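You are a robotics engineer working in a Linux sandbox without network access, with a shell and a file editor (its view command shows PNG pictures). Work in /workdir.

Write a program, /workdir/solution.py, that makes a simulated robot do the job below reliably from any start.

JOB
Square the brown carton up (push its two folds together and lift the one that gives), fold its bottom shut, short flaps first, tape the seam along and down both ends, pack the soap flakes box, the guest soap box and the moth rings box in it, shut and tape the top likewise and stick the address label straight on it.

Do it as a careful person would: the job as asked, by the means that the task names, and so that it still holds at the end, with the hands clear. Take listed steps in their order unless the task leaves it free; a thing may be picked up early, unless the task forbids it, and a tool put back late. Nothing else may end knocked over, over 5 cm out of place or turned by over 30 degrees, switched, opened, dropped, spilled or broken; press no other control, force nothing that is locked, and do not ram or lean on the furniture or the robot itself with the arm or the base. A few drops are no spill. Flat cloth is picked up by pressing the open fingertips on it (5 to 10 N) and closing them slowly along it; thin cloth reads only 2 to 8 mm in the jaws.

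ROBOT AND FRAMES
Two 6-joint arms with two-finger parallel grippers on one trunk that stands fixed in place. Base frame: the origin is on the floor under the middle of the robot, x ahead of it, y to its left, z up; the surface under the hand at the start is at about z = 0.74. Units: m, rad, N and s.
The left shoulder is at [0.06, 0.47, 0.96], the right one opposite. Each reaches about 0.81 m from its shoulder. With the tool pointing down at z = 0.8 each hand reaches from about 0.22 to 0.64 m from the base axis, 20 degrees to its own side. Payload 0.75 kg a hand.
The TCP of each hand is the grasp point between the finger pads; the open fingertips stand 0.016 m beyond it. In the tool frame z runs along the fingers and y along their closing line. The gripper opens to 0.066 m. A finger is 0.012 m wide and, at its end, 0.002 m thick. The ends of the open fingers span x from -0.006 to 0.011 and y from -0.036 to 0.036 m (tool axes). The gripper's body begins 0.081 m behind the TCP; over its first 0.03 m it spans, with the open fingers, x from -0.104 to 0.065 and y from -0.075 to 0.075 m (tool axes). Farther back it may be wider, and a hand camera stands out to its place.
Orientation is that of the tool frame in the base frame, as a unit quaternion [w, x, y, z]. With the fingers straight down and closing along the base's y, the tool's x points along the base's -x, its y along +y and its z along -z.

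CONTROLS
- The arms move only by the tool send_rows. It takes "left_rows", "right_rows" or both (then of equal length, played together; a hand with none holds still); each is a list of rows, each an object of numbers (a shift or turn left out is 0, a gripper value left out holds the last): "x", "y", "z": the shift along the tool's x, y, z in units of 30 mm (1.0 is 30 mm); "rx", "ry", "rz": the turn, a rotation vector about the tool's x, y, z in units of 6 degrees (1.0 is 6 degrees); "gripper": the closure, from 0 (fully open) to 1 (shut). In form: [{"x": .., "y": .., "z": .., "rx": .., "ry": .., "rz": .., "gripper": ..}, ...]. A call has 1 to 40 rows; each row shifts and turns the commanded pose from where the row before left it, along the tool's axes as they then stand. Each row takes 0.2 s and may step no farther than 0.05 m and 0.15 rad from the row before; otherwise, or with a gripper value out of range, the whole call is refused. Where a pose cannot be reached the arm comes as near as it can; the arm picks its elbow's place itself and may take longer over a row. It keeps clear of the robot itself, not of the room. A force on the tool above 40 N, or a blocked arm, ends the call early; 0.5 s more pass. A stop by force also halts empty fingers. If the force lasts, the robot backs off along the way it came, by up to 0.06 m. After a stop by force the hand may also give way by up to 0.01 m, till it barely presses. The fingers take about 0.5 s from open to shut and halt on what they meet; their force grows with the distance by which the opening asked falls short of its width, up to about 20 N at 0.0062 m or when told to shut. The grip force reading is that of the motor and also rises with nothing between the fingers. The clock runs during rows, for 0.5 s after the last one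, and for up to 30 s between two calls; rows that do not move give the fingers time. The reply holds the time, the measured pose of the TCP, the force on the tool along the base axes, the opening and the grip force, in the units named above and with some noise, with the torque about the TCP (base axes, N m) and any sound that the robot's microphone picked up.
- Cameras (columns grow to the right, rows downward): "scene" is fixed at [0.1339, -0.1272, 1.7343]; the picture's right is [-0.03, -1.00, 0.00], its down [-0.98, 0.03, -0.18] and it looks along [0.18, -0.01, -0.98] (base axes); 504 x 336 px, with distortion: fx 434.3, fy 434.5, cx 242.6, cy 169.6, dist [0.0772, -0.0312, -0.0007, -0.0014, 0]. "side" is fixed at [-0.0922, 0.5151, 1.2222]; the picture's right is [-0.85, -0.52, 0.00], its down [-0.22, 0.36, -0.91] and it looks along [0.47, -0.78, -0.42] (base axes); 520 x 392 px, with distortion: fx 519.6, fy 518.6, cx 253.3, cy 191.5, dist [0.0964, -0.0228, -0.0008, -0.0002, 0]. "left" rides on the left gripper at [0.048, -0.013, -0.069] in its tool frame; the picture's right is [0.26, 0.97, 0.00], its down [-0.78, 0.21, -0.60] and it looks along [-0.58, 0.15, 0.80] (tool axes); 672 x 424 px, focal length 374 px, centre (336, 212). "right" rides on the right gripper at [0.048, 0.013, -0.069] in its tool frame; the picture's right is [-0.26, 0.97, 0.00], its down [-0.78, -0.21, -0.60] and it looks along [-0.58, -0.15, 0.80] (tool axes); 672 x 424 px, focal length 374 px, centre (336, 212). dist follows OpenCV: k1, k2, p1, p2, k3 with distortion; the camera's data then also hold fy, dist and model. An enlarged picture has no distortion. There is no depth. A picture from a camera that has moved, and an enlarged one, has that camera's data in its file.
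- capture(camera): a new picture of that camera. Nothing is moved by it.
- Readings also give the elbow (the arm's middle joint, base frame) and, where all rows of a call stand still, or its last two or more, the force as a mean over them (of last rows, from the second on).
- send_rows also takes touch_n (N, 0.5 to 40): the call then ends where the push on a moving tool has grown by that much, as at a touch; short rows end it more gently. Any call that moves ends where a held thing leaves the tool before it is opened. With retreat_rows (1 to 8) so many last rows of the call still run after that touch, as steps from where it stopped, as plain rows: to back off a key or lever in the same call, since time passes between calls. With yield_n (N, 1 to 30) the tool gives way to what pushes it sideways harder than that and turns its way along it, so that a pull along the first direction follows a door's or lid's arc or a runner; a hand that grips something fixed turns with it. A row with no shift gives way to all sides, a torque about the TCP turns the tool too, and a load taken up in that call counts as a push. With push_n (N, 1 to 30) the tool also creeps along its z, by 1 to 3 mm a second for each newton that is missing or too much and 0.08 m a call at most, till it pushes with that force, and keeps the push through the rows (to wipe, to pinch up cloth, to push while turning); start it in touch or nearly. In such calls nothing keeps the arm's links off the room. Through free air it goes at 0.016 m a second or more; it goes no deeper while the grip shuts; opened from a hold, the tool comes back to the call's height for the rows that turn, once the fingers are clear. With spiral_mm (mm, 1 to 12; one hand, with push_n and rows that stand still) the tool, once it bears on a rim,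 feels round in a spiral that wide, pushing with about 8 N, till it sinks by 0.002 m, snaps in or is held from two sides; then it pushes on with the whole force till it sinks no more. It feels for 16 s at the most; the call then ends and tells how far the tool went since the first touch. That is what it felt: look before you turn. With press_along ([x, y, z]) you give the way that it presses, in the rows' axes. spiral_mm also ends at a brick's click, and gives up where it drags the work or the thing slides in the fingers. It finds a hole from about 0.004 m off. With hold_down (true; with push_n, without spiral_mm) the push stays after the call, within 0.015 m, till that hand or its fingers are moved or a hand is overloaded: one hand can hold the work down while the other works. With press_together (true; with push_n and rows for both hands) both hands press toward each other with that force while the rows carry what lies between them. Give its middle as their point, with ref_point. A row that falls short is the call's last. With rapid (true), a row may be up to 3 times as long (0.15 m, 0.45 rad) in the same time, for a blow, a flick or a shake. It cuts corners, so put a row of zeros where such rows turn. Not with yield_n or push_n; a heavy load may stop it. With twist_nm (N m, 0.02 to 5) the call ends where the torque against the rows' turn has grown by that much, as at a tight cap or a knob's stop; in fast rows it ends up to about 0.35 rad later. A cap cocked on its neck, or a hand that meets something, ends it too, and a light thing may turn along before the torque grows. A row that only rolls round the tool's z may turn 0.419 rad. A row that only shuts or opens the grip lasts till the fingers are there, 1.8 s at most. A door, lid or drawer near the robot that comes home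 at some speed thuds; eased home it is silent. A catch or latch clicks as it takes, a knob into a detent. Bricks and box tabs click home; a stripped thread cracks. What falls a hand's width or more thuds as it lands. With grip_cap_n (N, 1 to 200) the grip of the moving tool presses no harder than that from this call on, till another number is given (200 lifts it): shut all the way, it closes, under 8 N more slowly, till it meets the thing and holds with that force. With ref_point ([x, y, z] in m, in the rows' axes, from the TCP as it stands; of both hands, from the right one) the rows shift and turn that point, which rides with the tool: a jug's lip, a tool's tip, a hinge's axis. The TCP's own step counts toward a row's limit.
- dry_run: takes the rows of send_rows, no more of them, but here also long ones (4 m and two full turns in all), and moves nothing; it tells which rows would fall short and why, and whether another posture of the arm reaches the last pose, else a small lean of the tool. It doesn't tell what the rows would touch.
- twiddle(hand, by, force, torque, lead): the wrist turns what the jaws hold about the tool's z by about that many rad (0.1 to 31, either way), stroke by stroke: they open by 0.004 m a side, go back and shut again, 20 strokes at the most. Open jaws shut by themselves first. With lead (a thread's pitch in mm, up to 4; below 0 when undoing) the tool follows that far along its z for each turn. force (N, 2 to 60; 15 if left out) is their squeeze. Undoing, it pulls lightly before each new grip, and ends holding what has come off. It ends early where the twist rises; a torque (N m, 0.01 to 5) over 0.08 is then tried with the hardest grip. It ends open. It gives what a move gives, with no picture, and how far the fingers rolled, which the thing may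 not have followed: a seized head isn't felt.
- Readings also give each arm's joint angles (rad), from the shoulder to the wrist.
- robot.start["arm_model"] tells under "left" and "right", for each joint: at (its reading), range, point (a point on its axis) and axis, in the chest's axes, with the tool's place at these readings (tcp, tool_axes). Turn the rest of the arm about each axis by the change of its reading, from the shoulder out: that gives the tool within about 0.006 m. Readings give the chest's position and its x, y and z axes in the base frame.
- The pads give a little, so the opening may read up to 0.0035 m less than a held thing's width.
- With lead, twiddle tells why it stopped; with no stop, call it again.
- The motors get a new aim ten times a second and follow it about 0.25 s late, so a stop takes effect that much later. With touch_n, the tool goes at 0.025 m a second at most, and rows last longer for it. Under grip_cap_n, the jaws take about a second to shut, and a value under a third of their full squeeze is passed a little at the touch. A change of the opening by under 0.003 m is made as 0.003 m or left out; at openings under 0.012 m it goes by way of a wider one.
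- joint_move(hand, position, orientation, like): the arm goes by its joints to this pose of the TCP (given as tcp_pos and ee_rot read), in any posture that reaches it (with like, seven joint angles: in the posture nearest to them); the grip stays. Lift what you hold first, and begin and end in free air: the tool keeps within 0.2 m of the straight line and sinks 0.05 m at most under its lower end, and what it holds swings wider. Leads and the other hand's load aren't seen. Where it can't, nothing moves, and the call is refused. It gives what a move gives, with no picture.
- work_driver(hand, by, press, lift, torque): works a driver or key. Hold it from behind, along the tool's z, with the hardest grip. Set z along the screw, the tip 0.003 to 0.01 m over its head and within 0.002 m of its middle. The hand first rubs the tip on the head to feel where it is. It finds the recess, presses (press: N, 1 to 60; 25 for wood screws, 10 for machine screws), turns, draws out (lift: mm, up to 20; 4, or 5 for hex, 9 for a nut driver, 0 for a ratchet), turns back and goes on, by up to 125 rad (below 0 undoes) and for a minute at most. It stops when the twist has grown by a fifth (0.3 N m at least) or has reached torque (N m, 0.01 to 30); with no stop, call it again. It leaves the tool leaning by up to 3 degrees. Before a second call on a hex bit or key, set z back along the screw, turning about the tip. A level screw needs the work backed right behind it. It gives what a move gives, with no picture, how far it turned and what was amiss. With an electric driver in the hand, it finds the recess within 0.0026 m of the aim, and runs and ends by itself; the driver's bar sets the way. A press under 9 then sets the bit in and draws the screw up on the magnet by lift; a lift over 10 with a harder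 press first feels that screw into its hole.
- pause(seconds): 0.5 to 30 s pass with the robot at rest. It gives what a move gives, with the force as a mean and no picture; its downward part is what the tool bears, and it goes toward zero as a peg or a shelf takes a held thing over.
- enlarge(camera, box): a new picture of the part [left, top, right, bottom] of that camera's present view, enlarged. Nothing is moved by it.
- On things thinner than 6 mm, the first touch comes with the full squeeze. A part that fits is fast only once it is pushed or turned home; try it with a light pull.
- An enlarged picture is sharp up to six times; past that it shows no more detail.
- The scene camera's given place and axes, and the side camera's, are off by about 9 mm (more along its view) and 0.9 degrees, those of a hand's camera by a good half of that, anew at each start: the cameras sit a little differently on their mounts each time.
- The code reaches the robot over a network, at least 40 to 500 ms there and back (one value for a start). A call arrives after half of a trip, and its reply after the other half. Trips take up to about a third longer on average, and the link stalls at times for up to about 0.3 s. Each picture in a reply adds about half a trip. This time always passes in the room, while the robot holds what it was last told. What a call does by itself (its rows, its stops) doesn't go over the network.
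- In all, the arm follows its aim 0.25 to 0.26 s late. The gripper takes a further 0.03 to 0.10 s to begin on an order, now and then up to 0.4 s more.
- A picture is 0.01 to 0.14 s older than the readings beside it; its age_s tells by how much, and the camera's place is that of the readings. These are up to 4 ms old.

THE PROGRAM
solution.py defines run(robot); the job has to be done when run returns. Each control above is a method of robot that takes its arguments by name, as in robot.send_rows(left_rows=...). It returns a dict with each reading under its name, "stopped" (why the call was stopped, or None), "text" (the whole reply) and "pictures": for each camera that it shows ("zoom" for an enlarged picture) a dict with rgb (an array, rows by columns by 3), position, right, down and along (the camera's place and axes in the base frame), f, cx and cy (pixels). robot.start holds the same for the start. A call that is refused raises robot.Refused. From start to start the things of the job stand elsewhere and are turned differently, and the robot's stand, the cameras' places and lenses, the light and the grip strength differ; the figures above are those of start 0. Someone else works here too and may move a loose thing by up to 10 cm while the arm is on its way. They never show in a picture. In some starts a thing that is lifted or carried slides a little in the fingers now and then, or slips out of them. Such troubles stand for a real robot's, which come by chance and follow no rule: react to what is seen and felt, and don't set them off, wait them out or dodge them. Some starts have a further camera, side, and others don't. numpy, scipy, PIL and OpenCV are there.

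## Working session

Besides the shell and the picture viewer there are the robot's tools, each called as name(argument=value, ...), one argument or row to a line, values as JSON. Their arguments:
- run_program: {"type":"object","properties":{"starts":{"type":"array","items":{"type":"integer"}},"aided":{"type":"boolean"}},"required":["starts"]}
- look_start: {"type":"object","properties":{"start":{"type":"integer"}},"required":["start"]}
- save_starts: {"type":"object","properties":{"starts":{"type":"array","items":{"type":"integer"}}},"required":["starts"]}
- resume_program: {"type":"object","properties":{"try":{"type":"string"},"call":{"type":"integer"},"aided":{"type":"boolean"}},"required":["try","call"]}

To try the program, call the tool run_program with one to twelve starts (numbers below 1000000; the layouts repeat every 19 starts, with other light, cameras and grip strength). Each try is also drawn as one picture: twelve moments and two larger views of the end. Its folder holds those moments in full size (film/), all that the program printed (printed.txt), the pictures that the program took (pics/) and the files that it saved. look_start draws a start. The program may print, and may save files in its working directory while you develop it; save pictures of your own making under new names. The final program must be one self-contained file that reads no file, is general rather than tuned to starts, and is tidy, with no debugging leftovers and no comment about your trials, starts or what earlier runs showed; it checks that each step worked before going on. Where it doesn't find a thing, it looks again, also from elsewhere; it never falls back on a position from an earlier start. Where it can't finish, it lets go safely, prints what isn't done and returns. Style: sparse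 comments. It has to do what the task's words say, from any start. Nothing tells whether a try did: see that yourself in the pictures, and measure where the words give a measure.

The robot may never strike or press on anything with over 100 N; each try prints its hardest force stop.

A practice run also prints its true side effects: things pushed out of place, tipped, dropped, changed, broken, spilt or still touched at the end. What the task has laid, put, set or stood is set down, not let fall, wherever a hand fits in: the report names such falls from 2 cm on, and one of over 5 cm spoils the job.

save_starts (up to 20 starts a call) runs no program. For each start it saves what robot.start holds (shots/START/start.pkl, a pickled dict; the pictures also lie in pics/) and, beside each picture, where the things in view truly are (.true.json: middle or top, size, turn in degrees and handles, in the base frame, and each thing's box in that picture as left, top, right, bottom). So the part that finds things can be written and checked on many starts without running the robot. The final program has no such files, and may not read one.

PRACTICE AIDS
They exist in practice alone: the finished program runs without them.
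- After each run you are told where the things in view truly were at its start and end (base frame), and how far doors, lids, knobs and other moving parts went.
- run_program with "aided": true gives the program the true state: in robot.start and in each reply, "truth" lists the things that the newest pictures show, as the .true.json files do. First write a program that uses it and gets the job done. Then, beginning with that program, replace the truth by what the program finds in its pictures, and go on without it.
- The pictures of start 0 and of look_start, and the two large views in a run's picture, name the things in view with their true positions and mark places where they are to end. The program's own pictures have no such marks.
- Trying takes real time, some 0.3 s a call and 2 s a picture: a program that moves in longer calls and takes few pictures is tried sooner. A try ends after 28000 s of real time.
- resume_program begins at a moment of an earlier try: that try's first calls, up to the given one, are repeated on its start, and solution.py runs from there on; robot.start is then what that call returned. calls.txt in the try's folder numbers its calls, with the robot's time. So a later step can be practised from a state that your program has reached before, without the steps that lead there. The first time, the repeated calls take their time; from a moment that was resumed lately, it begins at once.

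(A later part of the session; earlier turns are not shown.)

```bash
cd /workdir && cat p/e_things.py p/f_fitting.py p/m_run.py
```

```text
# ---------------------------------------------------------------- models of the things

# A colour is a hue relative to the table's, the range of its strength, and the range of its brightness.
CARD = (0.19, 0.24, (0.75, 2.5), (-2.2, 0.4))
RED = (0.94, 0.0, (0.55, 1.3), (-2.2, 0.2))
ORANGE = (0.38, 0.65, (0.7, 1.4), (-2, 0.2))
WHITE = (-0.02, -0.06, (0, 1.5), (0.16, 1))
DARK = (-0.08, -0.12, (0, 2), (-3, -0.8))
BOXES = {'soap flakes box': ((0.05, 0.085, 0.06), (-0.37, -0.52, (0.6, 1.7), (-2, 0.3))),
         'guest soap box': ((0.045, 0.075, 0.04), (0.36, -0.22, (0.6, 1.7), (-2, 0.4))),
         'moth rings box': ((0.048, 0.048, 0.062), (-0.45, 0.29, (0.55, 1.7), (-2, 0.3)))}
LENGTH, WIDTH, HEIGHT, FLAP, BOARD = 0.21, 0.15, 0.096, 0.0755, 0.003
SIDES = {'near': -Y, 'right': X, 'far': Y, 'left': -X}
PLACE = dict(x=0.008, y=0.008, yaw=4)


class Thing:
    """A model that can be fitted to pictures: a shape(), a colour for each of its solids, a place and a turn.

    z is the level of what it stands on, height that of its origin above it; doubts are the values that a look may change.
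    """
    x = y = yaw = height = 0.0
    z, doubts = TABLE, PLACE

    def __init__(self, **values):
        vars(self).update(values)

    def but(self, **values):
        return type(self)(**{**vars(self), **values})

    def become(self, other, **values):
        vars(self).update(vars(other), **values)

    @property
    def axes(self):
        return np.array([self.ex, self.ey, Z]).T

    @property
    def ex(self):
        return vec(cos(self.yaw), sin(self.yaw), 0)

    @property
    def ey(self):
        return vec(-sin(self.yaw), cos(self.yaw), 0)

    def at(self, x=0.0, y=0.0, z=0.0):
        return vec(self.x, self.y, self.z + self.height) + self.axes @ vec(x, y, z)

    def solids(self):
        return placed(self.shape(), self.at(), self.axes)

    def bulk(self):
        return self.solids()

    def screen(self):
        """Parts that are not fitted but hide others."""
        return NOTHING

    def middle(self):
        return self.solids()[:, 0].mean(0)

    def distance(self, other):
        return norm(corners(self.solids()) - corners(other.solids())).mean()

    def variants(self):
        """How the thing may lie when it has to be looked for anew."""
        return [self]

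    def towards(self, other, share):
        return self.but(**{key: getattr(self, key) + share * (getattr(other, key) - getattr(self, key))
                           for key in ('x', 'y', 'yaw')})


class Box(Thing):
    """Its x runs across the faces by which it is gripped."""

    def shape(self):
        return solid(self.size[2] / 2 * Z, vec(*self.size) / 2)

    def variants(self):
        sizes = dict.fromkeys((*sorted(np.delete(self.size, up)), self.size[up]) for up in (2, 1, 0))
        return [self.but(size=size, yaw=self.yaw + turn, height=0.0) for size in sizes for turn in (0, 90)]


class Label(Thing):
    name, colours, height = 'address label', [WHITE], 0.075

    def shape(self):
        return solid(0 * Z, (0.0382, 0.0575, 0.0002))


class Feeder(Label):
    """With the label on it, which juts out along -y."""
    name, colours = 'label feeder', [WHITE, DARK]

    def shape(self):
        return joined([super().shape(), block((-0.059, -0.0236, -0.0005), (0.059, 0.0828, -0.075))])


def disc(centre, radius, half, n):
    return joined(solid(centre, (radius, radius * math.tan(math.pi / 2 / n), half), rot(Z, 180 * k / n)) for k in range(n))


GUN_HANDLE = 0.023


class Gun(Thing):
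    """Its origin is the middle of the handle; x points ahead, and the roller lies toward -y unless it is flipped over."""
    name, colours, flipped = 'tape gun', [RED] + [ORANGE] * 6 + [RED] * 4, False
    HANDLE, ROLL, ROLLER = solid(0 * Z, (0.0643, 0.0096, 0.0143)), vec(0.1238, 0.0275, 0), vec(0.229, -0.035, 0)
    SHAPE = joined([HANDLE, disc(ROLL, 0.052, 0.024, 6), disc(ROLL, 0.0355, 0.025, 4)])
    BULK = joined([HANDLE, disc(ROLL, 0.052, 0.029, 4), solid(vec(0.187, -0.021, 0), (0.057, 0.014, 0.029), rot(Z, -18))])

    @property
    def height(self):
        return 0.023 if self.flipped else 0.029

    def shape(self):
        return placed(self.SHAPE, 0 * Z, rot(X, 180 * self.flipped))

    def bulk(self):
        return placed(self.BULK, self.at(), self.axes @ rot(X, 180 * self.flipped))

    def screen(self):
        return placed(block((0.028, -0.031, 0.026), (0.16, 0.025, 0.028)), self.at(), self.axes) if self.flipped else NOTHING

    def variants(self):
        return [self.but(yaw=yaw, flipped=flipped) for flipped in (False, True) for yaw in range(-150, 181, 30)]


class HeldGun(Gun):
    """The gun hanging from the right hand: x, y, z are in the tool's frame; it swings about y and gives about x."""
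    z = swing = give = 0.0
    tool, doubts = (0 * Z, np.eye(3)), dict(x=0.002, z=0.005, swing=4, give=2)

    def in_hand(self):
        return vec(self.x, self.y, self.z), rot(Y, -self.swing) @ rot(X, -self.give) @ rot(Y, -90)

    def load(self):
        return placed(self.BULK, *self.in_hand())

    def solids(self):
        return placed(placed(self.shape(), *self.in_hand()), *self.tool)


@functools.lru_cache(64)
def carton_shape(lying, wall, legs, *flaps):
    slant = vec(cos(wall), sin(wall), 0)
    first = vec(-LENGTH / 2, BOARD, 0) if lying else -LENGTH / 2 * X - WIDTH / 2 * slant
    folds = [first, first + LENGTH * X, first + LENGTH * X + WIDTH * slant, first + WIDTH * slant, first]
    upper = HEIGHT / 2 if lying else 0
    parts = []
    for side, flap, a, b in zip(SIDES, flaps, folds, folds[1:]):
        along, long = unit(b - a), side in ('near', 'far')
        out, half = cross(along, Z), norm(b - a) / 2
        middle = (a + b) / 2 + out * BOARD / 2 + (upper - HEIGHT / 2) * Z
        parts.append(solid(middle, (half + BOARD * long, BOARD / 2, HEIGHT / 2), np.column_stack([along, out, Z])))
        for up, angle in ((Z, flap), (-Z, legs)):
            way = up * cos(angle) - out * sin(angle)
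            hinge = middle + up * (HEIGHT / 2 - (0 if long else 0.0035))
            parts.append(solid(hinge + way * FLAP / 2, (half - 0.001, BOARD / 2, FLAP / 2),
                               np.column_stack([along, cross(way, along), way])))
    return placed(joined(parts), 0 * Z, rot(X, 90 * lying))


class Carton(Thing):
    """x points to the right. Lying, the origin is on the table under the lowest wall; standing, amid the upper opening.

    The named flaps are those of the end being worked on, from 0 (straight on) to 90 (folded); legs are the other four.
    """
    name, colours = 'carton', [CARD] * 12
    lying, wall, legs = True, 2.0, 0.0
    near = right = far = left = 0.0

    @property
    def height(self):
        return 0 if self.lying else 0.098 if self.legs else 0.172

    @property
    def doubts(self):
        if self.lying:
            return PLACE if self.wall < 6 else dict(PLACE, wall=5, left=8) if self.wall > 70 else dict(PLACE, wall=5)
        return dict(PLACE, wall=3, **dict.fromkeys(SIDES, 8))

    def variants(self):
        if self.legs or not self.lying:
            return [self]
        return [self.but(wall=wall, left=44 * (wall == 84)) for wall in (2, 12, 25, 38, 50, 65, 84)]

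    def shape(self):
        return carton_shape(self.lying, self.wall, self.legs, self.near, self.right, self.far, self.left)

    def screen(self):
        return solid(self.at(z=-0.065), (0.104, 0.074, 0.03), self.axes) if self.legs and not self.lying else NOTHING

    def flaps(self, shorts, longs):
        return self.but(left=shorts, right=shorts, near=longs, far=longs)

    def holds(self, thing):
        return not self.lying and (np.abs((thing.at() - self.at()) @ self.axes)[:2] < (LENGTH / 2, WIDTH / 2)).all()

    def out(self, side):
        return self.axes @ SIDES[side]

    def on_flap(self, side, angle, reach, off=0.0):
        """A point of a flap's outer face at a fold angle, reach from the crease and off above the face."""
        half, drop = ((WIDTH + BOARD) / 2, 0) if side in ('near', 'far') else ((LENGTH + BOARD) / 2, 0.0035)
        off += 0.0017
        return (self.at(z=reach * cos(angle) + off * sin(angle) - drop)
                + self.out(side) * (half - reach * sin(angle) + off * cos(angle)))


# ---------------------------------------------------------------- fitting models to pictures

EDGE_LINES = np.array([(np.insert(signs, k, 0), np.eye(3)[k]) for k in range(3) for signs in itertools.product((-1, 1), repeat=2)])


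class Edges:
    """Points on the edges of a model that a view should show, with the solid seen on either side of them."""

    def __init__(self, thing, view, spacing=0.01, cover=NOTHING):
        solids = thing.solids()
        eye = np.einsum('kij,kj->ki', solids[:, 1:4], view.eye - solids[:, 0])
        facing = (EDGE_LINES[:, 0] * eye[:, None] > solids[:, None, 4]).any(2)
        count = np.round(2 * solids[:, 4] @ EDGE_LINES[:, 1].T / spacing + 0.1).astype(int) * facing
        part, line = np.divmod(np.repeat(np.arange(count.size), count.ravel()), 12)
        along = np.concatenate([(np.arange(n) + 0.5) / n * 2 - 1 for n in count.ravel()])
        self.part, self.local = part, EDGE_LINES[line, 0] + EDGE_LINES[line, 1] * along[:, None]
        self.points = self.on(solids)
        across = cross(unit(self.points - view.eye), solids[part, 1 + line // 4])
        self.across, pixels = unit(across + 1e-9), view.project(self.points)
        self.keep(view.inside(pixels, 6) & (norm(across) > 0.3))
        self.keep(~view.covered[tuple(view.project(self.points).astype(int).T[::-1])])
        self.keep(cast(view.eye, self.points, joined([solids, cover, thing.screen()]))[2] > -0.0015)
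        (one, normal_one, past_one), (two, normal_two, past_two) = (
            cast(view.eye, self.points + side * self.across, solids) for side in (-0.0007, 0.0007))
        self.sides, self.outer = np.column_stack([one, two]), (one < 0) != (two < 0)
        unlike = np.array([[a != b for a in thing.colours] for b in thing.colours])[one, two]
        crease = (np.abs((normal_one * normal_two).sum(1)) < 0.8) | (np.abs(past_one - past_two) > 0.02)
        self.outer |= unlike & (one >= 0)
        self.keep(self.outer | crease & (one >= 0))

    def keep(self, which):
        vars(self).update({key: value[which] for key, value in vars(self).items()})

    def on(self, solids):
        own = solids[self.part]
        return own[:, 0] + np.einsum('ni,nij->nj', self.local * own[:, 4], own[:, 1:4])

    def evidence(self, thing, view, offsets):
        """How much the picture looks like each edge, at even offsets across it."""
        step = offsets[1] - offsets[0]
        pixel = np.median(norm(self.points - view.eye)) / view.f
        k = max(1, round(pixel / step))
        wide = offsets[0] + step * np.arange(-2 * k, len(offsets) + 2 * k)
        points = self.points[:, None] + wide[:, None] * self.across[:, None]
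        tint = view.read(view.tints, points)
        slope = norm((tint[:, 3 * k:-k] - tint[:, k:-3 * k]) * [1.5, 1.5, 1])
        shares = {colour: view.read(view.share(colour), points) / 2 + 0.5 for colour in set(thing.colours)}
        shares, n = np.array([shares[colour] for colour in thing.colours]), np.arange(len(points))
        fits = 1.0
        for (own, other), part in zip((self.sides.T, self.sides.T[::-1]), (slice(0, -4 * k), slice(4 * k, None))):
            fits = fits * np.where(own[:, None] >= 0, shares[own, n], 1 - shares[other, n])[:, part]
        near_best = cv2.dilate(slope, np.ones((1, 4 * k + 1)))
        return (slope / (near_best + 1e-6)) ** 4 * slope / (slope + 0.08) * (0.1 + fits) * np.where(self.outer, 1, 0.6)[:, None]


def search(thing, views, reach, turn, cover=NOTHING):
    """The place and turn within some range at which the model's colours fit best, and how well, from -1 to 1."""
    random, radius = np.random.default_rng(0), np.ptp(corners(thing.solids())[..., :2], axis=(0, 1)).max() / 2
    blur = min(max(reach / 3, 0.006), 0.025, 0.6 * radius)
    centre = thing.middle()
    shifts, turns = sweep(-reach, reach, blur / 2), sweep(-turn, turn, math.degrees(blur / radius) / 1.5)
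    shifts = np.array(list(itertools.product(shifts, shifts, [0])))
    score, total = np.zeros((len(turns), len(shifts))), 1e-9
    for view in views:
        edges = Edges(thing, view, 0.006, cover)
        edges.keep(edges.outer)
        if len(edges.points) < 5:
            continue
        which = random.integers(len(edges.points), size=240)
        points = edges.points[which] + random.uniform(-1.5 * blur, 1.5 * blur, (240, 1)) * edges.across[which]
        hit = cast(view.eye, points, thing.solids())[0]
        colour_of, sign = np.where(hit < 0, edges.sides[which].max(1), hit), np.where(hit < 0, -1., 1.)
        weight = len(edges.points) / 240
        total += len(edges.points)
        for colour in set(thing.colours):
            own = np.array([colour == other for other in thing.colours])[colour_of]
            for i, angle in enumerate(turns if own.any() else ()):
                spots = centre + (points[own] - centre) @ rot(Z, angle).T + shifts[:, None]
                score[i] += weight * view.read(view.share(colour), spots) @ sign[own]
    score = score / total - 0.01 * norm(shifts) / reach - 0.01 * np.abs(turns)[:, None] / turn
    i, j = np.unravel_index(score.argmax(), score.shape)
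    x, y, _ = centre + shifts[j] + rot(Z, turns[i]) @ (thing.at() - centre)
    thing = thing.but(x=x, y=y, yaw=thing.yaw + turns[i])
    if blur > 0.008:
        return search(thing, views, blur * 0.9, math.degrees(blur / radius), cover)
    return thing, score[i, j]


Fit = collections.namedtuple('Fit', 'thing share score')


def refine(thing, views, spread, cover=NOTHING):
    """Fits the values named in spread to the pictures' edges; tells the share of the outline found, and a score of all edges."""
    keys, first = list(spread), vec(*(getattr(thing, key) for key in spread))
    overhead = 0.002 + 0.01 * max(thing.middle()[2] - 0.85, 0)
    doubt = vec(*spread.values(), *(0.001 if view.name in HANDS else overhead for view in views for _ in 'uv'))
    change = np.zeros(len(doubt))
    for reach, blurs in ((0.012, (0.005, 0.003)), (0.006, (0.002, 0.0012)), (0.004, (0.001, 0.0007))):
        offsets, rows, evidence, outer = np.linspace(-reach, reach, 25), [], [], []
        nudged = [thing.but(**{key: getattr(thing, key) + 0.01 * spread[key]}).solids() for key in keys]
        for i, view in enumerate(views):
            edges = Edges(thing, view, cover=cover)
            if len(edges.points) > 3:
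                J = np.zeros((len(edges.points), len(doubt)))
                J[:, :len(keys)] = np.transpose([((edges.on(solids) - edges.points) * edges.across).sum(1) / 0.01 for solids in nudged])
                own = slice(len(keys) + 2 * i, len(keys) + 2 * i + 2)
                J[:, own] = edges.across @ view.axes[:, :2] * doubt[own]
                edges.points = edges.points + edges.across * (J[:, own] @ change[own])[:, None]
                rows.append(J)
                evidence.append(edges.evidence(thing, view, offsets))
                outer.append(edges.outer)
        if not rows:
            return Fit(thing, 0.0, 0.0)
        J, evidence, outer, step = np.concatenate(rows), np.concatenate(evidence), np.concatenate(outer), 0 * change
        for blur in np.repeat(blurs, 5):
            likely = evidence * np.exp(-0.5 * ((offsets - (J @ step)[:, None]) / blur) ** 2)
            mass = likely.sum(1) + 1e-9
            weighted = J.T * (mass / (mass + 0.4)) / (3 * blur) ** 2
            step = np.linalg.solve(weighted @ J + np.eye(len(doubt)), weighted @ (likely @ offsets / mass) - change)
        change += step
        thing = thing.but(**dict(zip(keys, first + (change * doubt)[:len(keys)])))
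    found = (evidence * (np.abs(offsets - (J @ step)[:, None]) < 0.002)).max(1) > 0.25
    return Fit(thing, found[outer].sum() / (outer.sum() + 5), found.sum() - 0.5 * len(found))


def best_fit(guesses, views, cover=NOTHING):
    return max((refine(guess, views, guess.doubts, cover) for guess in guesses), key=lambda fit: fit.score)


def locate(thing, views, cover):
    """Fits a thing near where it is thought to be and, unless that fits well, within a hand's length of there."""
    fits = []
    for reach, turn in ((0.018, 8), (0.13, 45)):
        fits.append(best_fit([search(thing, views, reach, turn, cover)[0]], views, cover))
        if fits[-1].share > 0.8:
            break
    return max(fits, key=lambda fit: fit.score)


def overlap(carton, views):
    """How many square centimetres of the carton's outline are filled with its colour, less those that are not."""
    total = 0
    for view in views:
        mask = np.zeros(view.rgb.shape[:2], np.uint8)
        for points in corners(carton.solids()):
            cv2.fillConvexPoly(mask, cv2.convexHull(view.project(points).astype(np.int32)), 1)
        total += view.share(CARD)[mask > 0].sum() * (100 * norm(carton.middle() - view.eye) / view.f) ** 2
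    return total


def fit_flaps(carton, views, cover, sides=('near', 'far', 'left', 'right') * 2):
    """Tries flaps of a standing carton at all their likely angles."""
    for side in sides:
        beneath = side in HANDS and max(carton.near, carton.far) > 30
        angles = (-25, 0, 88) if beneath else (getattr(carton, side), -25, 0, 25, 50, 88)
        fits = (refine(carton.but(**{side: angle}), views, carton.doubts, cover) for angle in angles)
        carton = max(fits, key=lambda fit: fit.score + 0.5 * overlap(fit.thing, views)
                     + 10 * (abs(getattr(fit.thing, side) - getattr(carton, side)) < 12)).thing
    return carton


def bare_ends(c, views):
    """The halves of the seam on which, or below whose end, no tape is seen."""
    bare = []
    for end, sign in SIDE.items():
        lane = [(x, 0.002, Z) for x in sweep(0, 0.096, 0.008)] + [(0.1085, -z, sign * c.ex) for z in sweep(0.008, 0.036, 0.007)]
        points = np.array([[c.at(sign * x, y, z) for y in (-0.012, 0.012, -0.045, 0.045)] for x, z, _ in lane])
        normals, taped = np.array([normal for *_, normal in lane]), False
        for view in views:
            tint = view.read(cv2.blur(view.tints, (3, 3)), points)[..., :2] @ unit(vec(*ORANGE[:2]))
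            clear = view.read(np.float32(~view.covered), points).min(1) > 0.9
            facing = (unit(view.eye - points[:, 0]) * normals).sum(1) > 0.3
            taped = taped | clear & facing & (tint[:, :2].min(1) - tint[:, 2:].mean(1) > 0.16)
        if not taped.all():
            bare.insert(0, end)
    return bare


def run(robot):
    job = Job(robot)
    steps = job.steps()
    for done, (what, step, *arguments) in enumerate(steps):
        try:
            job.attempt(step, *arguments)
        except Exception as error:
            print(f'Could not {what}: {error}.\nNot done: ' + '; '.join(name for name, *_ in steps[done:]))
            return job.give_up()
    print('The carton is packed, taped and labelled.')
```

```bash
cd /workdir && export OMP_NUM_THREADS=1 && cat /tmp/t23.py; ls runs | tail -12; python /tmp/t23.py $(ls runs | grep '^091') 2>&1 | cut -c1-200 | tail -70
```

```text
exec(open('/workdir/tools/load.py').read())
for run in sys.argv[1:]:
    D=data(run); L=D['looks']; T=D['trace']
    for j,(n,tag,k,r,heard) in enumerate(T):
        if tag in('slide.near','stop_fold.near') and k!='pause':
            lc=[l for l in L if l[0]<n and isinstance(l[3],Carton)][-1]; c=lc[3]; out=[]
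            for h in HANDS:
                out.append(h[0].upper())
                for n2,tag2,k2,r2,h2 in T[j:j+3]:
                    A=Arms.__new__(Arms); A.last=r2; p,R=forward(h,A.read_joints(h)+D['fix'][h][6:])
                    z=[(corners(placed(hand_shape(h,OPEN)[5+i:6+i],p,R))[0][:,2].min()-c.z)*1e3 for i in (0,1)]
                    out.append('(%.1f %.1f F%.0f)'%(*z,r2[h+'_wrist_force'][2]))
            print(run[9:],n,tag[:4],'lvl %.1f'%(c.z*1e3),*out)
089_start16
090_start17
091_start19
091_start20
091_start22
091_start28
091_start32
091_start33
091_start35
091_start36
091_start49
091_start50
19 160 slid lvl 739.9 L (17.3 17.5 F3) (3.9 4.3 F3) (3.0 3.0 F4) R (15.0 14.3 F3) (1.4 0.3 F8) (1.4 0.1 F3)
19 199 slid lvl 739.9 L (18.3 18.6 F2) (4.2 4.7 F3) (1.3 1.6 F2) R (15.1 14.5 F4) (0.7 0.5 F8) (1.0 0.2 F3)
19 238 slid lvl 739.9 L (17.4 17.5 F3) (4.0 4.5 F3) (1.4 1.7 F3) R (15.0 14.3 F3) (0.5 0.2 F9) (0.8 0.2 F1)
19 277 slid lvl 739.9 L (17.4 18.0 F3) (2.9 3.4 F3) (2.8 3.3 F4) R (16.1 15.4 F4) (0.8 0.4 F4) (0.4 0.5 F23)
19 293 stop lvl 739.9 L (14.6 15.0 F2) (2.8 3.3 F2) (4.1 4.1 F10) R (15.8 15.1 F4) (4.8 4.2 F3) (3.0 1.3 F14)
20 255 slid lvl 736.9 L (16.4 16.6 F3) (3.7 3.9 F3) (3.2 3.8 F-1) R (14.9 14.4 F3) (2.4 2.1 F26) (2.6 2.1 F16)
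20 300 slid lvl 736.9 L (14.9 14.7 F2) (2.9 3.7 F3) (0.4 0.6 F-1) R (15.0 14.7 F4) (2.5 2.0 F20) (2.7 2.1 F10)
20 346 slid lvl 736.9 L (15.8 16.0 F2) (3.1 3.6 F2) (1.2 1.1 F-1) R (13.8 13.4 F3) (2.6 1.8 F21) (3.1 2.0 F15)
20 392 slid lvl 736.9 L (14.5 14.5 F2) (3.0 3.1 F3) (-0.1 -0.0 F2) R (14.6 14.3 F3) (2.7 2.1 F22) (2.7 1.9 F14)
20 438 slid lvl 736.9 L (18.0 18.7 F2) (2.8 3.0 F2) (1.2 1.5 F-2) R (14.4 14.3 F2) (2.9 2.2 F24) (3.0 2.1 F16)
22 161 slid lvl 738.7 L (15.1 15.0 F2) (2.2 2.2 F3) (1.7 1.5 F5) R (14.8 14.3 F4) (1.2 1.3 F11) (2.0 1.3 F8)
22 177 slid lvl 738.7 L (13.8 13.8 F2) (2.0 2.4 F3) (1.6 1.5 F4) R (15.7 15.0 F4) (1.2 1.1 F5) (2.0 1.2 F11)
22 193 slid lvl 738.7 L (15.3 15.5 F2) (2.1 2.2 F3) (1.6 1.6 F7) R (14.7 14.2 F3) (1.4 1.3 F9) (2.4 1.4 F7)
22 209 stop lvl 738.7 L (11.1 11.1 F3) (2.0 2.3 F3) (1.6 1.6 F7) R (15.8 15.3 F4) (4.5 4.0 F4) (2.8 1.1 F6)
28 159 slid lvl 743.2 L (13.7 13.7 F3) (3.3 4.1 F3) (0.1 0.1 F4) R (15.2 14.7 F3) (0.4 0.0 F3) (0.9 0.0 F7)
28 175 stop lvl 743.2 L (11.5 11.6 F2) (0.8 1.2 F3) (1.6 2.0 F7) R (14.9 14.2 F4) (3.1 2.4 F4) (2.9 1.5 F11)
32 192 slid lvl 740.6 L (15.1 15.0 F2) (3.0 3.2 F3) (1.7 2.0 F3) R (13.1 12.6 F4) (-0.8 -1.1 F8) (-0.6 -1.3 F10)
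32 208 stop lvl 740.6 L (15.1 15.7 F3) (2.2 2.7 F3) (2.4 2.4 F9) R (13.3 12.7 F4) (2.9 2.2 F3) (2.3 1.0 F14)
33 162 slid lvl 741.0 L (17.8 18.0 F3) (3.4 3.7 F3) (1.5 1.5 F3) R (16.7 16.0 F2) (0.9 0.5 F2) (0.6 0.4 F5)
33 178 stop lvl 741.0 L (14.8 15.1 F2) (2.5 2.8 F2) (2.1 1.8 F8) R (14.5 14.2 F3) (4.0 2.9 F4) (3.6 2.2 F12)
35 159 slid lvl 740.3 L (18.4 18.7 F2) (3.9 4.2 F3) (2.3 2.6 F3) R (15.8 15.5 F3) (2.4 2.1 F2) (1.5 1.0 F-2)
35 175 stop lvl 740.3 L (15.5 15.9 F2) (3.8 4.1 F3) (2.0 2.3 F6) R (15.2 14.9 F4) (3.6 3.0 F4) (2.5 0.8 F3)
36 159 slid lvl 741.1 L (15.7 15.9 F2) (2.6 2.8 F2) (3.0 3.0 F4) R (14.6 14.2 F3) (0.9 0.0 F10) (0.8 0.2 F17)
36 175 stop lvl 741.1 L (13.6 13.9 F3) (1.7 1.9 F3) (0.8 0.7 F9) R (14.1 14.0 F4) (3.7 2.7 F5) (2.0 0.3 F10)
49 159 slid lvl 738.3 L (17.0 17.3 F2) (2.3 2.6 F4) (2.8 3.2 F1) R (15.8 15.7 F2) (2.2 2.2 F6) (2.5 2.0 F5)
49 175 stop lvl 738.3 L (13.5 13.9 F3) (2.3 2.6 F3) (2.2 2.0 F6) R (15.4 14.8 F4) (3.3 2.7 F3) (2.0 1.4 F5)
50 182 slid lvl 741.0 L (17.3 17.4 F2) (4.0 4.1 F3) (3.5 3.7 F4) R (16.1 15.4 F2) (2.1 1.3 F3) (-0.2 -0.6 F-2)
50 198 stop lvl 741.0 L (15.3 15.5 F2) (4.2 4.5 F3) (3.0 3.4 F6) R (14.9 14.5 F4) (4.3 3.4 F3) (1.5 0.1 F5)
```

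```bash
cd /workdir && cat p/x_dev.py; cat tools/build.py; for r in runs/091*; do echo $r; grep 'GUN#' $r/log.txt | cut -c1-150; done
```

```text
def run(robot):
    import pickle, io, base64, time, traceback, zlib
    G = globals(); out = open('log.txt', 'w'); shots = []; looks = []; trace = []
    class Rec:
        def __init__(s, r): s.r = r; s.n = 0; s.Refused = r.Refused; s.start = r.start; s.truth = {}; s.tag = ''; s.clock = 0
        def __getattr__(s, k):
            def f(**kw):
                try: r = getattr(s.r, k)(**kw)
                except s.Refused as e: say('REFUSED', k, e); raise
                s.n += 1; s.clock = r.get('clock', s.clock)
                for t in r.get('truth') or []: s.truth[t['name']] = dict(t, call=s.n)
                if 'left_width' in r:
                    heard = [l for l in r['text'].split('\n') if l.startswith('heard')]
                    trace.append((s.n, s.tag, k, {a: b for a, b in r.items() if a not in ('truth', 'text', 'pictures')}, heard))
                    if k != 'pause' or heard or r.get('stopped'):
                        F = lambda h: np.round(r[h + '_wrist_force']).astype(int).tolist()
                        say('  ', s.tag, k[:5], *(f"{h[0].upper()}{F(h)} w{r[h + '_width'] * 1000:.1f}" for h in HANDS if h + '_rows' in kw or kw.get('hand') == h), *heard)
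                if r.get('stopped') or 'out of reach' in r['text']: say('STOP', k, r['stopped'], [l for l in r['text'].split('\n') if 'reach' in l])
                return r
            return f
    rec = Rec(robot)
    import builtins
    def say(*a): builtins.print(rec.n, *a, file=out, flush=True)
    class P(pickle.Pickler):
        def persistent_id(s, o):
            if o is rec: return '*'
            if callable(o) and G.get(getattr(o, '__name__', None)) is o and getattr(o, '__module__', None) == __name__: return o.__name__
    class U(pickle.Unpickler):
        def persistent_load(s, k): return rec if k == '*' else G[k]
    def dumps(o): b = io.BytesIO(); P(b).dump(o); return b.getvalue()
    import builtins; G['print'] = lambda *a: (say('NOTE', rec.tag, *a), builtins.print(rec.n, rec.tag, *a))
    locate0, best0 = locate, best_fit
    take0, refine0, search0, look0, do0, ready0, views0 = Eyes.take, refine, search, Worker.look, Worker.do, Worker.ready, Worker.views_of
    def take(s, name, box=None):
        v = take0(s, name, box); v.shot = len(shots); shots.append((rec.n, name, v.given, v.robot_shape)); return v
    def keep(f, views, cover): rec.fit = f.thing.but(), f.share, [v.shot for v in views], None, cover; return f
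    def locate1(thing, views, cover): return keep(locate0(thing, views, cover), views, cover)
    def best1(guesses, views, cover=NOTHING): return keep(best0(guesses, views, cover), views, cover)
    def show(t): return f'{t.x * 1000:.0f},{t.y * 1000:.0f},{t.yaw:.1f}' + (f' w{t.wall:.0f} n{t.near:.0f} r{t.right:.0f} f{t.far:.0f} l{t.left:.0f}' if isinstance(t, Carton) else '')
    def truth(t):
        T = {k: v for k, v in rec.truth.items() if v['call'] > rec.n - 5}; o = T.get({'carton': 'brown carton', 'tape gun': 'red tape gun'}.get(t.name, t.name))
        s = f"{o['centre']} {o['yaw']} t{o['tilt']}" if o else '-'
        if t.name == 'carton':
            end = 'top' if t.legs else 'bottom'; now = lambda k: '%.0f' % T['brown carton ' + k]['now'] if 'brown carton ' + k in T else '?'
            s += ' w' + now('left wall') + '/' + now('right wall') + ' ' + ' '.join(k[0].upper() + now(f'{k} {end} flap') for k in ('front', 'right', 'back', 'left'))
        return s
    def look(s, thing, *a, **k):
        before = thing.but(); rec.fit = None; first = len(shots)
        try: return look0(s, thing, *a, **k)
        finally:
            if rec.fit: looks.append((rec.n, rec.tag, before, thing.but(), rec.fit, dict(rec.truth), list(range(first, len(shots)))))
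            say(f'LOOK#{len(looks) - 1}', thing.name, show(before), '->', show(rec.fit[0]) if rec.fit else '', f'share {rec.fit[1]:.2f}' if rec.fit else '', ''.join(shots[i][1][0] for i in range(first, len(shots))), '| T', truth(thing))
    def do(s, phase, *strokes, **k): rec.tag = strokes[0].make.__name__ + '.' + phase; return do0(s, phase, *strokes, **k)
    def ready(s, *strokes, **k):
        rec.tag = 'to ' + strokes[0].make.__name__
        try: return ready0(s, *strokes, **k)
        finally: say('READY', *(f'{t.make.__name__} {t.hand} {t.variant} {1000 * (t.slack or 0):.0f}' for t in strokes))
    measure0 = Job.measure_gun; rec.best = 0
    def refine1(*a): f = refine0(*a); rec.best = max(rec.best, f.share); return f
    G['refine'] = refine1
    def measure(s):
        before = s.held.but(); first = len(shots); rec.best = 0
        try: return measure0(s)
        finally:
            h = s.held; g = rec.truth.get('red tape gun'); p, R = s.arms.pose('right'); t = ''
            if g and g.get('handles'):
                a, d = R.T @ (np.array(g['handles'][0]) - p), R.T @ (np.array(g['centre']) - g['handles'][0]); t = (a * 1000).round(), round(math.degrees(math.atan2(-d[0], d[2])), 1)
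            if h and len(shots) > first:
                say(f'GUN#{len(looks)} {h.x * 1000:.1f},{h.y * 1000:.1f},{h.z * 1000:.1f} swing {h.swing:.1f} share {rec.best:.2f} | T', t)
                looks.append((rec.n, rec.tag, before, h.but(), None, dict(rec.truth), list(range(first, len(shots)))))
    Eyes.take, Worker.look, Worker.do, Worker.ready, Job.measure_gun, G['locate'], G['best_fit'] = take, look, do, ready, measure, locate1, best1
    recover0, seek0 = Job.recover, Worker.seek
    def recover(s):
        rec.tag = 'recover'; recover0(s); say('RECOVERED', *(f'{t.name[:4]} {show(t)} T {truth(t)};' for t in s.things.values()))
    def seek(s, t, v):
        try: seek0(s, t, v)
        finally: say('SEEK', t.name, show(t), getattr(t, 'size', ''), '| T', truth(t))
    Job.recover, Worker.seek = recover, seek
    if RESUME and robot.start.get('clock') != 0:
        r = robot.pause(seconds=0.5); far = lambda j: sum(np.abs(np.subtract(j[0].arms.last[h + '_joint angles'], r[h + '_joint angles'])).sum() for h in HANDS)
        job, first, rec.n = min((U(io.BytesIO(zlib.decompress(base64.b64decode(b)))).load() for b in RESUME), key=far); rec.n += 1
    else:
        job, first = Job(rec), 0
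    t0 = time.time(); status = 'finished'
    try:
        for i, (what, step, *args) in list(enumerate(job.steps()))[first:LAST]:
            open(f'state{i}.pkl', 'wb').write(dumps((job, i, rec.n))); say(f'STEP {i} {what} clock {rec.clock:.0f} real {time.time() - t0:.0f}')
            job.attempt(step, *args)
        open(f'state{i + 1}.pkl', 'wb').write(dumps((job, i + 1, rec.n)))
    except Exception as e:
        status = f'{i} {what}: {e!r}'; say('FAILED', rec.tag, traceback.format_exc()[-700:])
        try: job.arms.pause(); [job.eyes.take(n) for n in (*job.eyes.fixed, *HANDS)]
        except Exception: pass
    finally:
        open('data.pkl', 'wb').write(dumps(dict(shots=shots, looks=looks, trace=trace, fix=job.eyes.fix, white=job.eyes.white, truth=rec.truth)))
    builtins.print(status, f'| call {rec.n} real {time.time() - t0:.0f}')
"""build.py final | dev [LAST] [RUN:STEP ...]"""
import sys,glob,base64,zlib,re
a=sys.argv[1:]; src=''.join(open(f).read() for f in sorted(glob.glob('/workdir/p/[a-l]_*.py')))
if a[0]=='final': src+=open('/workdir/p/m_run.py').read()
else:
    R=[]; last=[x for x in a[1:] if ':' not in x]
    for run,step in (x.split(':') for x in a[1:] if ':' in x):
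        d=f'/workdir/runs/{run}'; R.append(base64.b64encode(zlib.compress(open(f'{d}/state{step}.pkl','rb').read())).decode())
        print('try',run,'call',re.search(rf'^(\d+) STEP {step} .*',open(d+'/log.txt').read(),re.M).group(0))
    src+=f'RESUME={R!r}\nLAST={last[0] if last else None}\n'+open('/workdir/p/x_dev.py').read()
compile(src,'solution.py','exec'); open('/workdir/solution.py','w').write(src); print(len(src.split('\n')),'lines')
runs/091_start19
439 GUN#36 1.8,0.0,12.5 swing 7.1 share 0.43 | T (array([15., -1.,  7.]), 7.7)
470 GUN#40 1.3,0.0,9.8 swing 7.4 share 0.44 | T (array([14., -0.,  8.]), 7.9)
495 GUN#43 0.9,0.0,10.7 swing 5.5 share 0.43 | T (array([14., -2., 12.]), 5.9)
753 GUN#77 0.3,0.0,19.6 swing 7.3 share 0.44 | T (array([11., -1.,  7.]), 5.1)
789 GUN#81 -0.8,0.0,17.9 swing 7.0 share 0.45 | T (array([11., -1.,  8.]), 6.0)
814 GUN#84 -0.8,0.0,29.7 swing 7.3 share 0.49 | T (array([10., -2., 17.]), 5.5)
runs/091_start20
runs/091_start22
356 GUN#31 -0.6,0.0,16.4 swing -3.9 share 0.49 | T (array([-1., -2.,  5.]), -5.2)
390 GUN#35 -1.4,0.0,17.5 swing -2.9 share 0.51 | T (array([-1., -2.,  4.]), -2.9)
415 GUN#38 -1.1,0.0,16.2 swing -2.2 share 0.50 | T (array([-1., -2.,  8.]), -2.5)
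656 GUN#70 -1.7,0.0,15.1 swing -5.3 share 0.49 | T (array([-2., -2.,  7.]), -6.2)
689 GUN#74 -1.0,0.0,17.5 swing -4.7 share 0.46 | T (array([-2., -2.,  6.]), -5.6)
716 GUN#77 -1.2,0.0,17.4 swing -3.3 share 0.48 | T (array([-2., -2., 10.]), -4.6)
runs/091_start28
323 GUN#27 -0.6,0.0,15.4 swing 8.6 share 0.65 | T (array([-1.,  2., 13.]), 6.2)
355 GUN#31 -1.8,0.0,5.4 swing 7.6 share 0.38 | T (array([-2.,  2., 12.]), 6.8)
379 GUN#34 -1.7,0.0,16.9 swing 7.8 share 0.51 | T (array([-2.,  2., 15.]), 6.1)
456 GUN#43 -0.7,0.0,6.3 swing 8.8 share 0.53 | T (array([-1.,  1., 12.]), 7.8)
480 GUN#46 -1.3,0.0,15.8 swing 9.6 share 0.52 | T (array([-1.,  2., 14.]), 8.9)
557 GUN#55 -0.4,0.0,8.8 swing 9.1 share 0.66 | T (array([ 1.,  2., 11.]), 9.0)
582 GUN#58 0.4,0.0,7.6 swing 9.3 share 0.45 | T (array([-1.,  2., 13.]), 8.7)
825 GUN#90 -0.0,0.0,15.8 swing 9.3 share 0.42 | T (array([-2.,  2., 15.]), 5.8)
859 GUN#94 -0.2,0.0,29.0 swing 7.0 share 0.42 | T (array([-3.,  2., 15.]), 5.4)
884 GUN#97 -0.8,0.0,9.4 swing 8.0 share 0.43 | T (array([-3.,  2., 18.]), 4.8)
937 GUN#104 -0.1,0.0,17.3 swing 9.3 share 0.46 | T (array([-3.,  2., 16.]), 4.8)
962 GUN#107 -1.9,0.0,16.9 swing 8.2 share 0.37 | T (array([-3.,  1., 19.]), 5.1)
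runs/091_start32
355 GUN#32 1.0,0.0,17.4 swing 0.1 share 0.77 | T (array([-2.,  3., 13.]), -3.6)
388 GUN#36 0.8,0.0,18.2 swing -2.9 share 0.51 | T (array([-2.,  3., 13.]), -3.4)
413 GUN#39 0.9,0.0,19.7 swing -0.1 share 0.65 | T (array([-2.,  3., 17.]), -2.9)
651 GUN#71 1.3,0.0,16.1 swing 0.6 share 0.69 | T (array([-1.,  3., 13.]), -2.1)
684 GUN#75 1.1,0.0,17.8 swing -1.0 share 0.65 | T (array([-0.,  2., 12.]), -0.3)
709 GUN#78 0.2,0.0,19.4 swing -0.4 share 0.77 | T (array([-0.,  3., 17.]), -0.4)
runs/091_start33
328 GUN#27 0.9,0.0,15.9 swing 10.8 share 0.54 | T (array([-1.,  2., 11.]), 9.5)
361 GUN#31 0.3,0.0,16.8 swing 10.9 share 0.53 | T (array([-1.,  3., 10.]), 10.7)
386 GUN#34 1.1,0.0,12.5 swing 9.5 share 0.52 | T (array([-2.,  3., 13.]), 7.2)
638 GUN#66 -0.3,0.0,16.1 swing 9.1 share 0.57 | T (array([-2.,  3., 12.]), 7.4)
670 GUN#70 -0.2,0.0,16.8 swing 9.2 share 0.58 | T (array([-3.,  3., 12.]), 7.9)
695 GUN#73 -0.6,0.0,18.5 swing 8.7 share 0.49 | T (array([-3.,  2., 15.]), 6.9)
runs/091_start35
341 GUN#29 0.3,0.0,13.9 swing -8.3 share 0.58 | T (array([-2., -3.,  5.]), -8.5)
374 GUN#33 -0.5,0.0,12.5 swing -7.0 share 0.50 | T (array([-3., -2.,  6.]), -7.6)
399 GUN#36 -0.4,0.0,12.2 swing -5.8 share 0.55 | T (array([-2., -3., 11.]), -6.1)
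645 GUN#68 -1.0,0.0,13.1 swing -9.7 share 0.50 | T (array([-3., -3., 11.]), -9.0)
676 GUN#72 -0.2,0.0,21.0 swing -8.5 share 0.40 | T (array([-3., -3., 10.]), -9.2)
703 GUN#75 -1.6,0.0,19.4 swing -7.2 share 0.41 | T (array([-4., -3., 14.]), -7.9)
runs/091_start36
339 GUN#29 0.4,0.0,16.2 swing -3.7 share 0.56 | T (array([-1.,  0., 10.]), -4.3)
374 GUN#33 -0.4,0.0,20.0 swing -3.8 share 0.52 | T (array([-1., -0., 10.]), -3.6)
399 GUN#36 -0.2,0.0,19.1 swing -1.8 share 0.57 | T (array([-1., -0., 13.]), -3.2)
643 GUN#68 0.7,0.0,15.8 swing -3.6 share 0.50 | T (array([-1., -1., 10.]), -4.2)
679 GUN#72 -0.2,0.0,19.1 swing -3.5 share 0.54 | T (array([-1., -0., 10.]), -4.2)
704 GUN#75 -0.3,0.0,19.6 swing -1.3 share 0.48 | T (array([-0., -1., 14.]), -2.4)
runs/091_start49
330 GUN#27 -1.1,0.0,15.5 swing -11.2 share 0.47 | T (array([-0., -4.,  3.]), -11.5)
364 GUN#31 -2.0,0.0,17.8 swing -9.7 share 0.48 | T (array([-1., -4.,  2.]), -10.7)
389 GUN#34 -0.8,0.0,18.7 swing -10.1 share 0.40 | T (array([-0., -4.,  7.]), -9.5)
670 GUN#70 -1.1,0.0,10.9 swing -11.3 share 0.53 | T (array([ 0., -4.,  4.]), -11.0)
702 GUN#74 -2.1,0.0,17.5 swing -10.3 share 0.50 | T (array([-1., -3.,  4.]), -11.7)
727 GUN#77 -1.3,0.0,19.1 swing -10.1 share 0.45 | T (array([-1., -4.,  7.]), -10.1)
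runs/091_start50
347 GUN#31 0.4,0.0,17.5 swing 3.6 share 0.42 | T (array([-4.,  3., 13.]), 5.2)
379 GUN#35 0.2,0.0,17.0 swing 4.1 share 0.41 | T (array([-4.,  4., 13.]), 4.3)
404 GUN#38 0.3,0.0,19.1 swing 2.8 share 0.40 | T (array([-4.,  3., 16.]), 4.8)
655 GUN#72 0.6,0.0,17.6 swing 6.2 share 0.43 | T (array([-3.,  3., 12.]), 6.0)
687 GUN#76 0.8,0.0,19.0 swing 5.6 share 0.44 | T (array([-2.,  2., 13.]), 6.1)
712 GUN#79 0.8,0.0,21.1 swing 4.3 share 0.44 | T (array([-3.,  3., 15.]), 6.6)
```

```bash
cd /workdir && export OMP_NUM_THREADS=1 && cat tools/load.py | head -80; cat p/d_cameras.py | sed -n 1,140p
```

```text
import pickle,glob,json,sys,time
from PIL import Image
exec(''.join(open(f).read() for f in sorted(glob.glob('/workdir/p/[a-j]_*.py'))))
np.set_printoptions(precision=3,suppress=True,linewidth=200)
def pic_files(d): return sorted((f for f in glob.glob(f'{d}/pics/*.png') if not f.split('/')[-1].startswith('000_')),key=lambda f:int(f.split('/')[-1].split('_')[0]))
def load_view(f,shot,fix):
    n,name,given,shape=shot[:4]
    p=json.load(open(f[:-3]+'json')); p['rgb']=np.array(Image.open(f).convert('RGB'))
    return View(name,p,given,fix[name],shape,None)
def load_survey(s):
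    d=sorted(glob.glob(f'/workdir/runs/*_start{s}/survey.pkl'))[-1][:-11]; shots,fix,cloud,truth=pickle.load(open(d+'/survey.pkl','rb'))
    V=[load_view(f,x,fix) for f,x in zip(pic_files(d),shots)]
    for n in fix:
        w=table_tint([v for v in V if v.name==n])
        for v in V:
            if v.name==n: v.white=w
    return V,fix,cloud,truth
def sheet(ims,cols,out='/workdir/view/a.png',scale=1):
    h=max(i.shape[0] for i in ims); w=max(i.shape[1] for i in ims); M=np.zeros((h*-(-len(ims)//cols),w*cols,3),np.uint8)
    for k,i in enumerate(ims):
        if i.ndim==2: i=np.dstack([i]*3)
        M[k//cols*h:k//cols*h+i.shape[0],k%cols*w:k%cols*w+i.shape[1]]=i
    Image.fromarray(cv2.resize(M,None,fx=scale,fy=scale,interpolation=cv2.INTER_AREA)).save(out)
def draw(view,*things,colour=(0,255,0)):
    im=view.rgb.copy()
    for t in things:
        e=Edges(t,view,0.006)
        for p,sil in zip(view.project(e.points),e.outer): cv2.circle(im,tuple(int(round(a)) for a in p),0,colour if sil else (255,255,0),-1)
    return im
def load_things(s):
    T,leaflet,edges,fix=pickle.load(open(f'/workdir/shots/{s}/things.pkl','rb'))
    return {n:globals()[c](**v) for n,(c,v) in T.items()},leaflet,edges,fix
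def make_room(s):
    exec(open('/workdir/tools/dry.py').read(),D:={})
    things,leaflet,edges,fix=load_things(s); arms=Arms(D['Fake'](globals(),s)); room=Room(arms)
    for h in HANDS: arms.offset[h]=fix[h][6:]
    room.near_edge,room.left_edge=edges; room.put('leaflet',leaflet)
    for n in('label feeder','tape gun'): room.put(n,things[n].bulk())
    return room,things
exec(''.join(open(f).read() for f in sorted(glob.glob('/workdir/p/[k-l]_*.py'))))
class _U(pickle.Unpickler):
    def persistent_load(s,k): return None if k=='*' else globals()[k]
def state(run,i): return _U(open(f'/workdir/runs/{run}/state{i}.pkl','rb')).load()[0]
def data(run):
    D=_U(open(f'/workdir/runs/{run}/data.pkl','rb')).load(); F=pic_files(f'/workdir/runs/{run}'); D['files']=F[len(F)-len(D['shots']):]
    def view(i):
        v=load_view(D['files'][i],D['shots'][i],D['fix']); v.white=D['white'][v.name]; return v
    D['view']=view; return D
def low(room,needs): return [(n.make.__name__+n.hand[0] if isinstance(n,Stroke) else i, round(1000*v)) for i,n in enumerate(needs) if (v:=(rate(room,n) if isinstance(n,Stroke) else room.spare(n,('carton',)) if isinstance(n,np.ndarray) else n))<0.01]
def tips(D,a,b,hands=HANDS):
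    """true fingertip middle after calls a..b"""
    for n,tag,k,r,heard in D['trace']:
        if a<=n<=b and k!='pause':
            out=[]
            for h in hands:
                A=Arms.__new__(Arms); A.last=r; p,R=forward(h,A.read_joints(h)+D['fix'][h][6:])
                out+=[h[0].upper(),((p+R@vec(.0035,0,.016))*1000).round(1),'y',R[:,1].round(2),'F',np.round(r[h+'_wrist_force'])]
            print(n,tag,*out,*heard)
def topview(sets,scale=450):
    """sets: [(solids,colour)]; picture: up=+x, left=+y"""
    im=np.full((int(.7*scale),int(1.4*scale),3),255,np.uint8)
    for S,col in sets:
        for P in corners(S):
            P=P[P[:,2]<9]; cv2.polylines(im,[cv2.convexHull(np.column_stack([(0.6-P[:,1])*scale,(0.8-P[:,0])*scale]).astype(np.int32))],True,col,1)
    return im
RUNS={0:'076_start0',14:'076_start14',**{s:f'078_start{s}' for s in (1,2,3,5,6,7,8,10,11,12)},**{s:f'083_start{s}' for s in (4,9,13,15,16,17,18)}}
def why(room,s,variants=None):
    """what limits each variant of a stroke"""
    h=s.hand; tool=s.tool()
    for v in variants or s.make.variants:
        ph=s.phases(v); poses=[p for x in ph.values() for p in x]; P=postures(h,fill({h:poses},0.04,0.3)[h])
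        if not P: print(v,'out of reach')
        for q in P:
            q-=2*np.pi*np.round((q.max(0)+q.min(0))/(4*np.pi)); read=q-room.arms.offset[h]
            if spare_reach(read)<-0.03: continue
            out={n:(room.clearance(h,q,tool,S)[0].min()-m+0.015) for n,(S,m) in room.things.items() if len(S) and n not in (*s.touches(),'table','platform')}
            g=gaps(arm_shape(h,read,tool[:17])[:,2:],PLATFORM)
            out.update(reach=spare_reach(read),platgap=g.min(),table=corners(arm_shape(h,q,tool[:5]))[...,2].min()-TABLE,apart=s.kept_apart(ph))
            print(v,{k:round(x*1e3) for k,x in out.items() if x<0.014},'at %d/%d part %d'%(g.min((1,2)).argmin(),len(q),g.min((0,2)).argmin()+2))
# ---------------------------------------------------------------- cameras and their calibration

MOUNT = {hand: (vec(0.0478, SIDE[hand] * 0.0126, -0.0695),
                frame(vec(-0.5768, -SIDE[hand] * 0.1528, 0.8025), vec(-0.7757, -SIDE[hand] * 0.2055, -0.5967)))
         for hand in HANDS}


def looking(hand, eye, target, across):
    """The tool pose that aims a hand's camera; across is roughly the picture's downward."""
    shift, axes = MOUNT[hand]
    R = frame(target - eye, across) @ axes.T
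    return eye - R @ shift, R


def camera_pose(name, given, fix):
    """Given are a hand's read joints or a fixed camera's stated pose; fix holds the calibrated errors."""
    if name in HANDS:
        p, R = forward(name, given + fix[6:])
        return p + R @ (MOUNT[name][0] + fix[:3]), R @ turned(fix[3:6]) @ MOUNT[name][1]
    return given[0] + fix[:3], turned(fix[3:6]) @ given[1]


def tints(rgb):
    """Log ratios red : green and green : blue, and log brightness."""
    return np.log(rgb.astype(np.float32) + 4) @ np.float32([[1, 0, 1 / 3], [-1, 1, 1 / 3], [0, -1, 1 / 3]])


def table_tint(views):
    values = np.concatenate([tints(view.rgb[::6, ::6]).reshape(-1, 3) for view in views])
    return np.median(values[(np.abs(values[:, :2]).max(1) < 0.25) & (values[:, 2] > np.percentile(values[:, 2], 55))], 0)


class View:
    """An undistorted picture with its camera's pose and the robot's shape at that moment."""

    def __init__(self, name, picture, given, fix, robot_shape, white):
        self.name, self.given, self.robot_shape, self.white, self.maps = name, given, robot_shape, white, {}
        self.rgb, self.f, self.centre = picture['rgb'], picture['f'], vec(picture['cx'], picture['cy']) - 0.5
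        self.size = vec(*self.rgb.shape[1::-1])
        self.eye, self.axes = camera_pose(name, given, fix)

    def project(self, points):
        local = (points - self.eye) @ self.axes
        return self.centre + self.f * local[..., :2] / np.maximum(local[..., 2:], 1e-6)

    def rays(self, pixels):
        return unit(np.insert((pixels - self.centre) / self.f, 2, 1, axis=-1) @ self.axes.T)

    def at_height(self, pixels, z):
        rays = self.rays(pixels)
        return self.eye + rays * (z - self.eye[2]) / rays[..., 2:]

    def inside(self, pixels, border=2):
        return ((pixels > border) & (pixels < self.size - 1 - border)).all(-1)

    def tints(self):
        return cv2.GaussianBlur(tints(self.rgb), (0, 0), 0.8) - self.white

    def covered(self):
        mask = np.zeros(self.rgb.shape[:2], np.uint8)
        for points in corners(grown(self.robot_shape, 0.003)):
            depth = (points - self.eye) @ self.axes[:, 2]
            if depth.min() > 0.005:
                cv2.fillConvexPoly(mask, cv2.convexHull(self.project(points).astype(np.int32)), 1)
        return mask > 0

    def share(self, colour):
        """How much each pixel looks like a colour, from -1 to 1; 0 where the robot is in the way."""
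        if colour not in self.maps:
            hue, (weakest, strongest), (darkest, lightest) = np.float32(colour[:2]), colour[2], colour[3]
            tint, light = self.tints[..., :2], self.tints[..., 2]
            strength = np.clip(tint @ hue / (hue @ hue), weakest, strongest)[..., None]
            off = norm(tint - strength * hue) / (0.045 + 0.12 * norm(hue) * strength[..., 0])
            off += np.abs(light - np.clip(light, darkest, lightest)) / 0.08
            self.maps[colour] = np.where(self.covered, 0, 2 * np.exp(-0.5 * off ** 2) - 1).astype(np.float32)
        return self.maps[colour]

    def read(self, image, points):
        """A map's values at a 2-D array of points; 0 outside the picture."""
        return cv2.remap(image, self.project(points).astype(np.float32), None, cv2.INTER_LINEAR)


def features(view):
    grey = cv2.cvtColor(view.rgb, cv2.COLOR_RGB2GRAY)
    found, codes = cv2.SIFT_create(1200, contrastThreshold=0.02).detectAndCompute(grey, None)
    if len(found) < 12:
        return np.zeros((0, 2)), np.zeros((0, 128), np.float32)
    return np.array([point.pt for point in found]) - 0.25, np.sqrt(codes / (codes.sum(1, keepdims=True) + 1e-6))


def matches(one, two, found_one, found_two):
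    """Index pairs of features that two views share, on or above the table."""
    base = two.eye - one.eye
    if min(len(found_one[0]), len(found_two[0])) < 12 or norm(base) < 0.02:
        return []
    alike = found_one[1] @ found_two[1].T
    a, b = np.arange(len(alike)), alike.argmax(1)
    mutual, best = alike.argmax(0)[b] == a, alike[a, b]
    alike[a, b] = 0
    keep = mutual & (1 - best < 0.64 * (1 - alike.max(1)))
    a, b = a[keep], b[keep]
    u, v = one.rays(found_one[0][a]), two.rays(found_two[0][b])
    uv = (u * v).sum(1)
    s, t = (u @ base - uv * (v @ base)) / (1 - uv ** 2 + 1e-9), (uv * (u @ base) - v @ base) / (1 - uv ** 2 + 1e-9)
    P, Q = one.eye + s[:, None] * u, two.eye + t[:, None] * v
    keep = (np.minimum(s, t) > 0.12) & (norm(P - Q) < 0.1 * np.minimum(s, t) + 0.02) & (abs(P[:, 2] - 0.85) < 0.22)
    a, b = a[keep], b[keep]
    if len(a) < 12:
        return []
    _, good = cv2.findEssentialMat((found_one[0][a] - one.centre) / one.f, (found_two[0][b] - two.centre) / two.f,
                                   np.eye(3), cv2.RANSAC, 0.999, 1 / 374)
    return [] if good is None or good.sum() < 12 else zip(a[good[:, 0] > 0], b[good[:, 0] > 0])


def feature_tracks(views):
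    """Rows of (view, point, column, row), and a first guess of each point."""
    found, parent = [features(view) for view in views], {}

    def root(key):
        while parent.setdefault(key, key) != key:
            key = parent[key]
        return key

    for i, j in itertools.combinations(range(len(views)), 2):
        for a, b in matches(views[i], views[j], found[i], found[j]):
            parent[root((i, a))] = root((j, b))
    groups, seen, points = {}, [], []
    for key in list(parent):
        groups.setdefault(root(key), []).append(key)
    for group in groups.values():
        if len(group) >= 3 and len({i for i, _ in group}) == len(group):
            rays = np.array([views[i].rays(found[i][0][k]) for i, k in group])
            across = np.eye(3) - rays[:, :, None] * rays[:, None]
            point = np.linalg.solve(across.sum(0) + 1e-9 * np.eye(3),
                                    np.einsum('nij,nj->i', across, [views[i].eye for i, _ in group]))
            if 0.65 < point[2] < 1.1:
                seen += [(i, len(points), *found[i][0][k]) for i, k in group]
                points.append(point)
```

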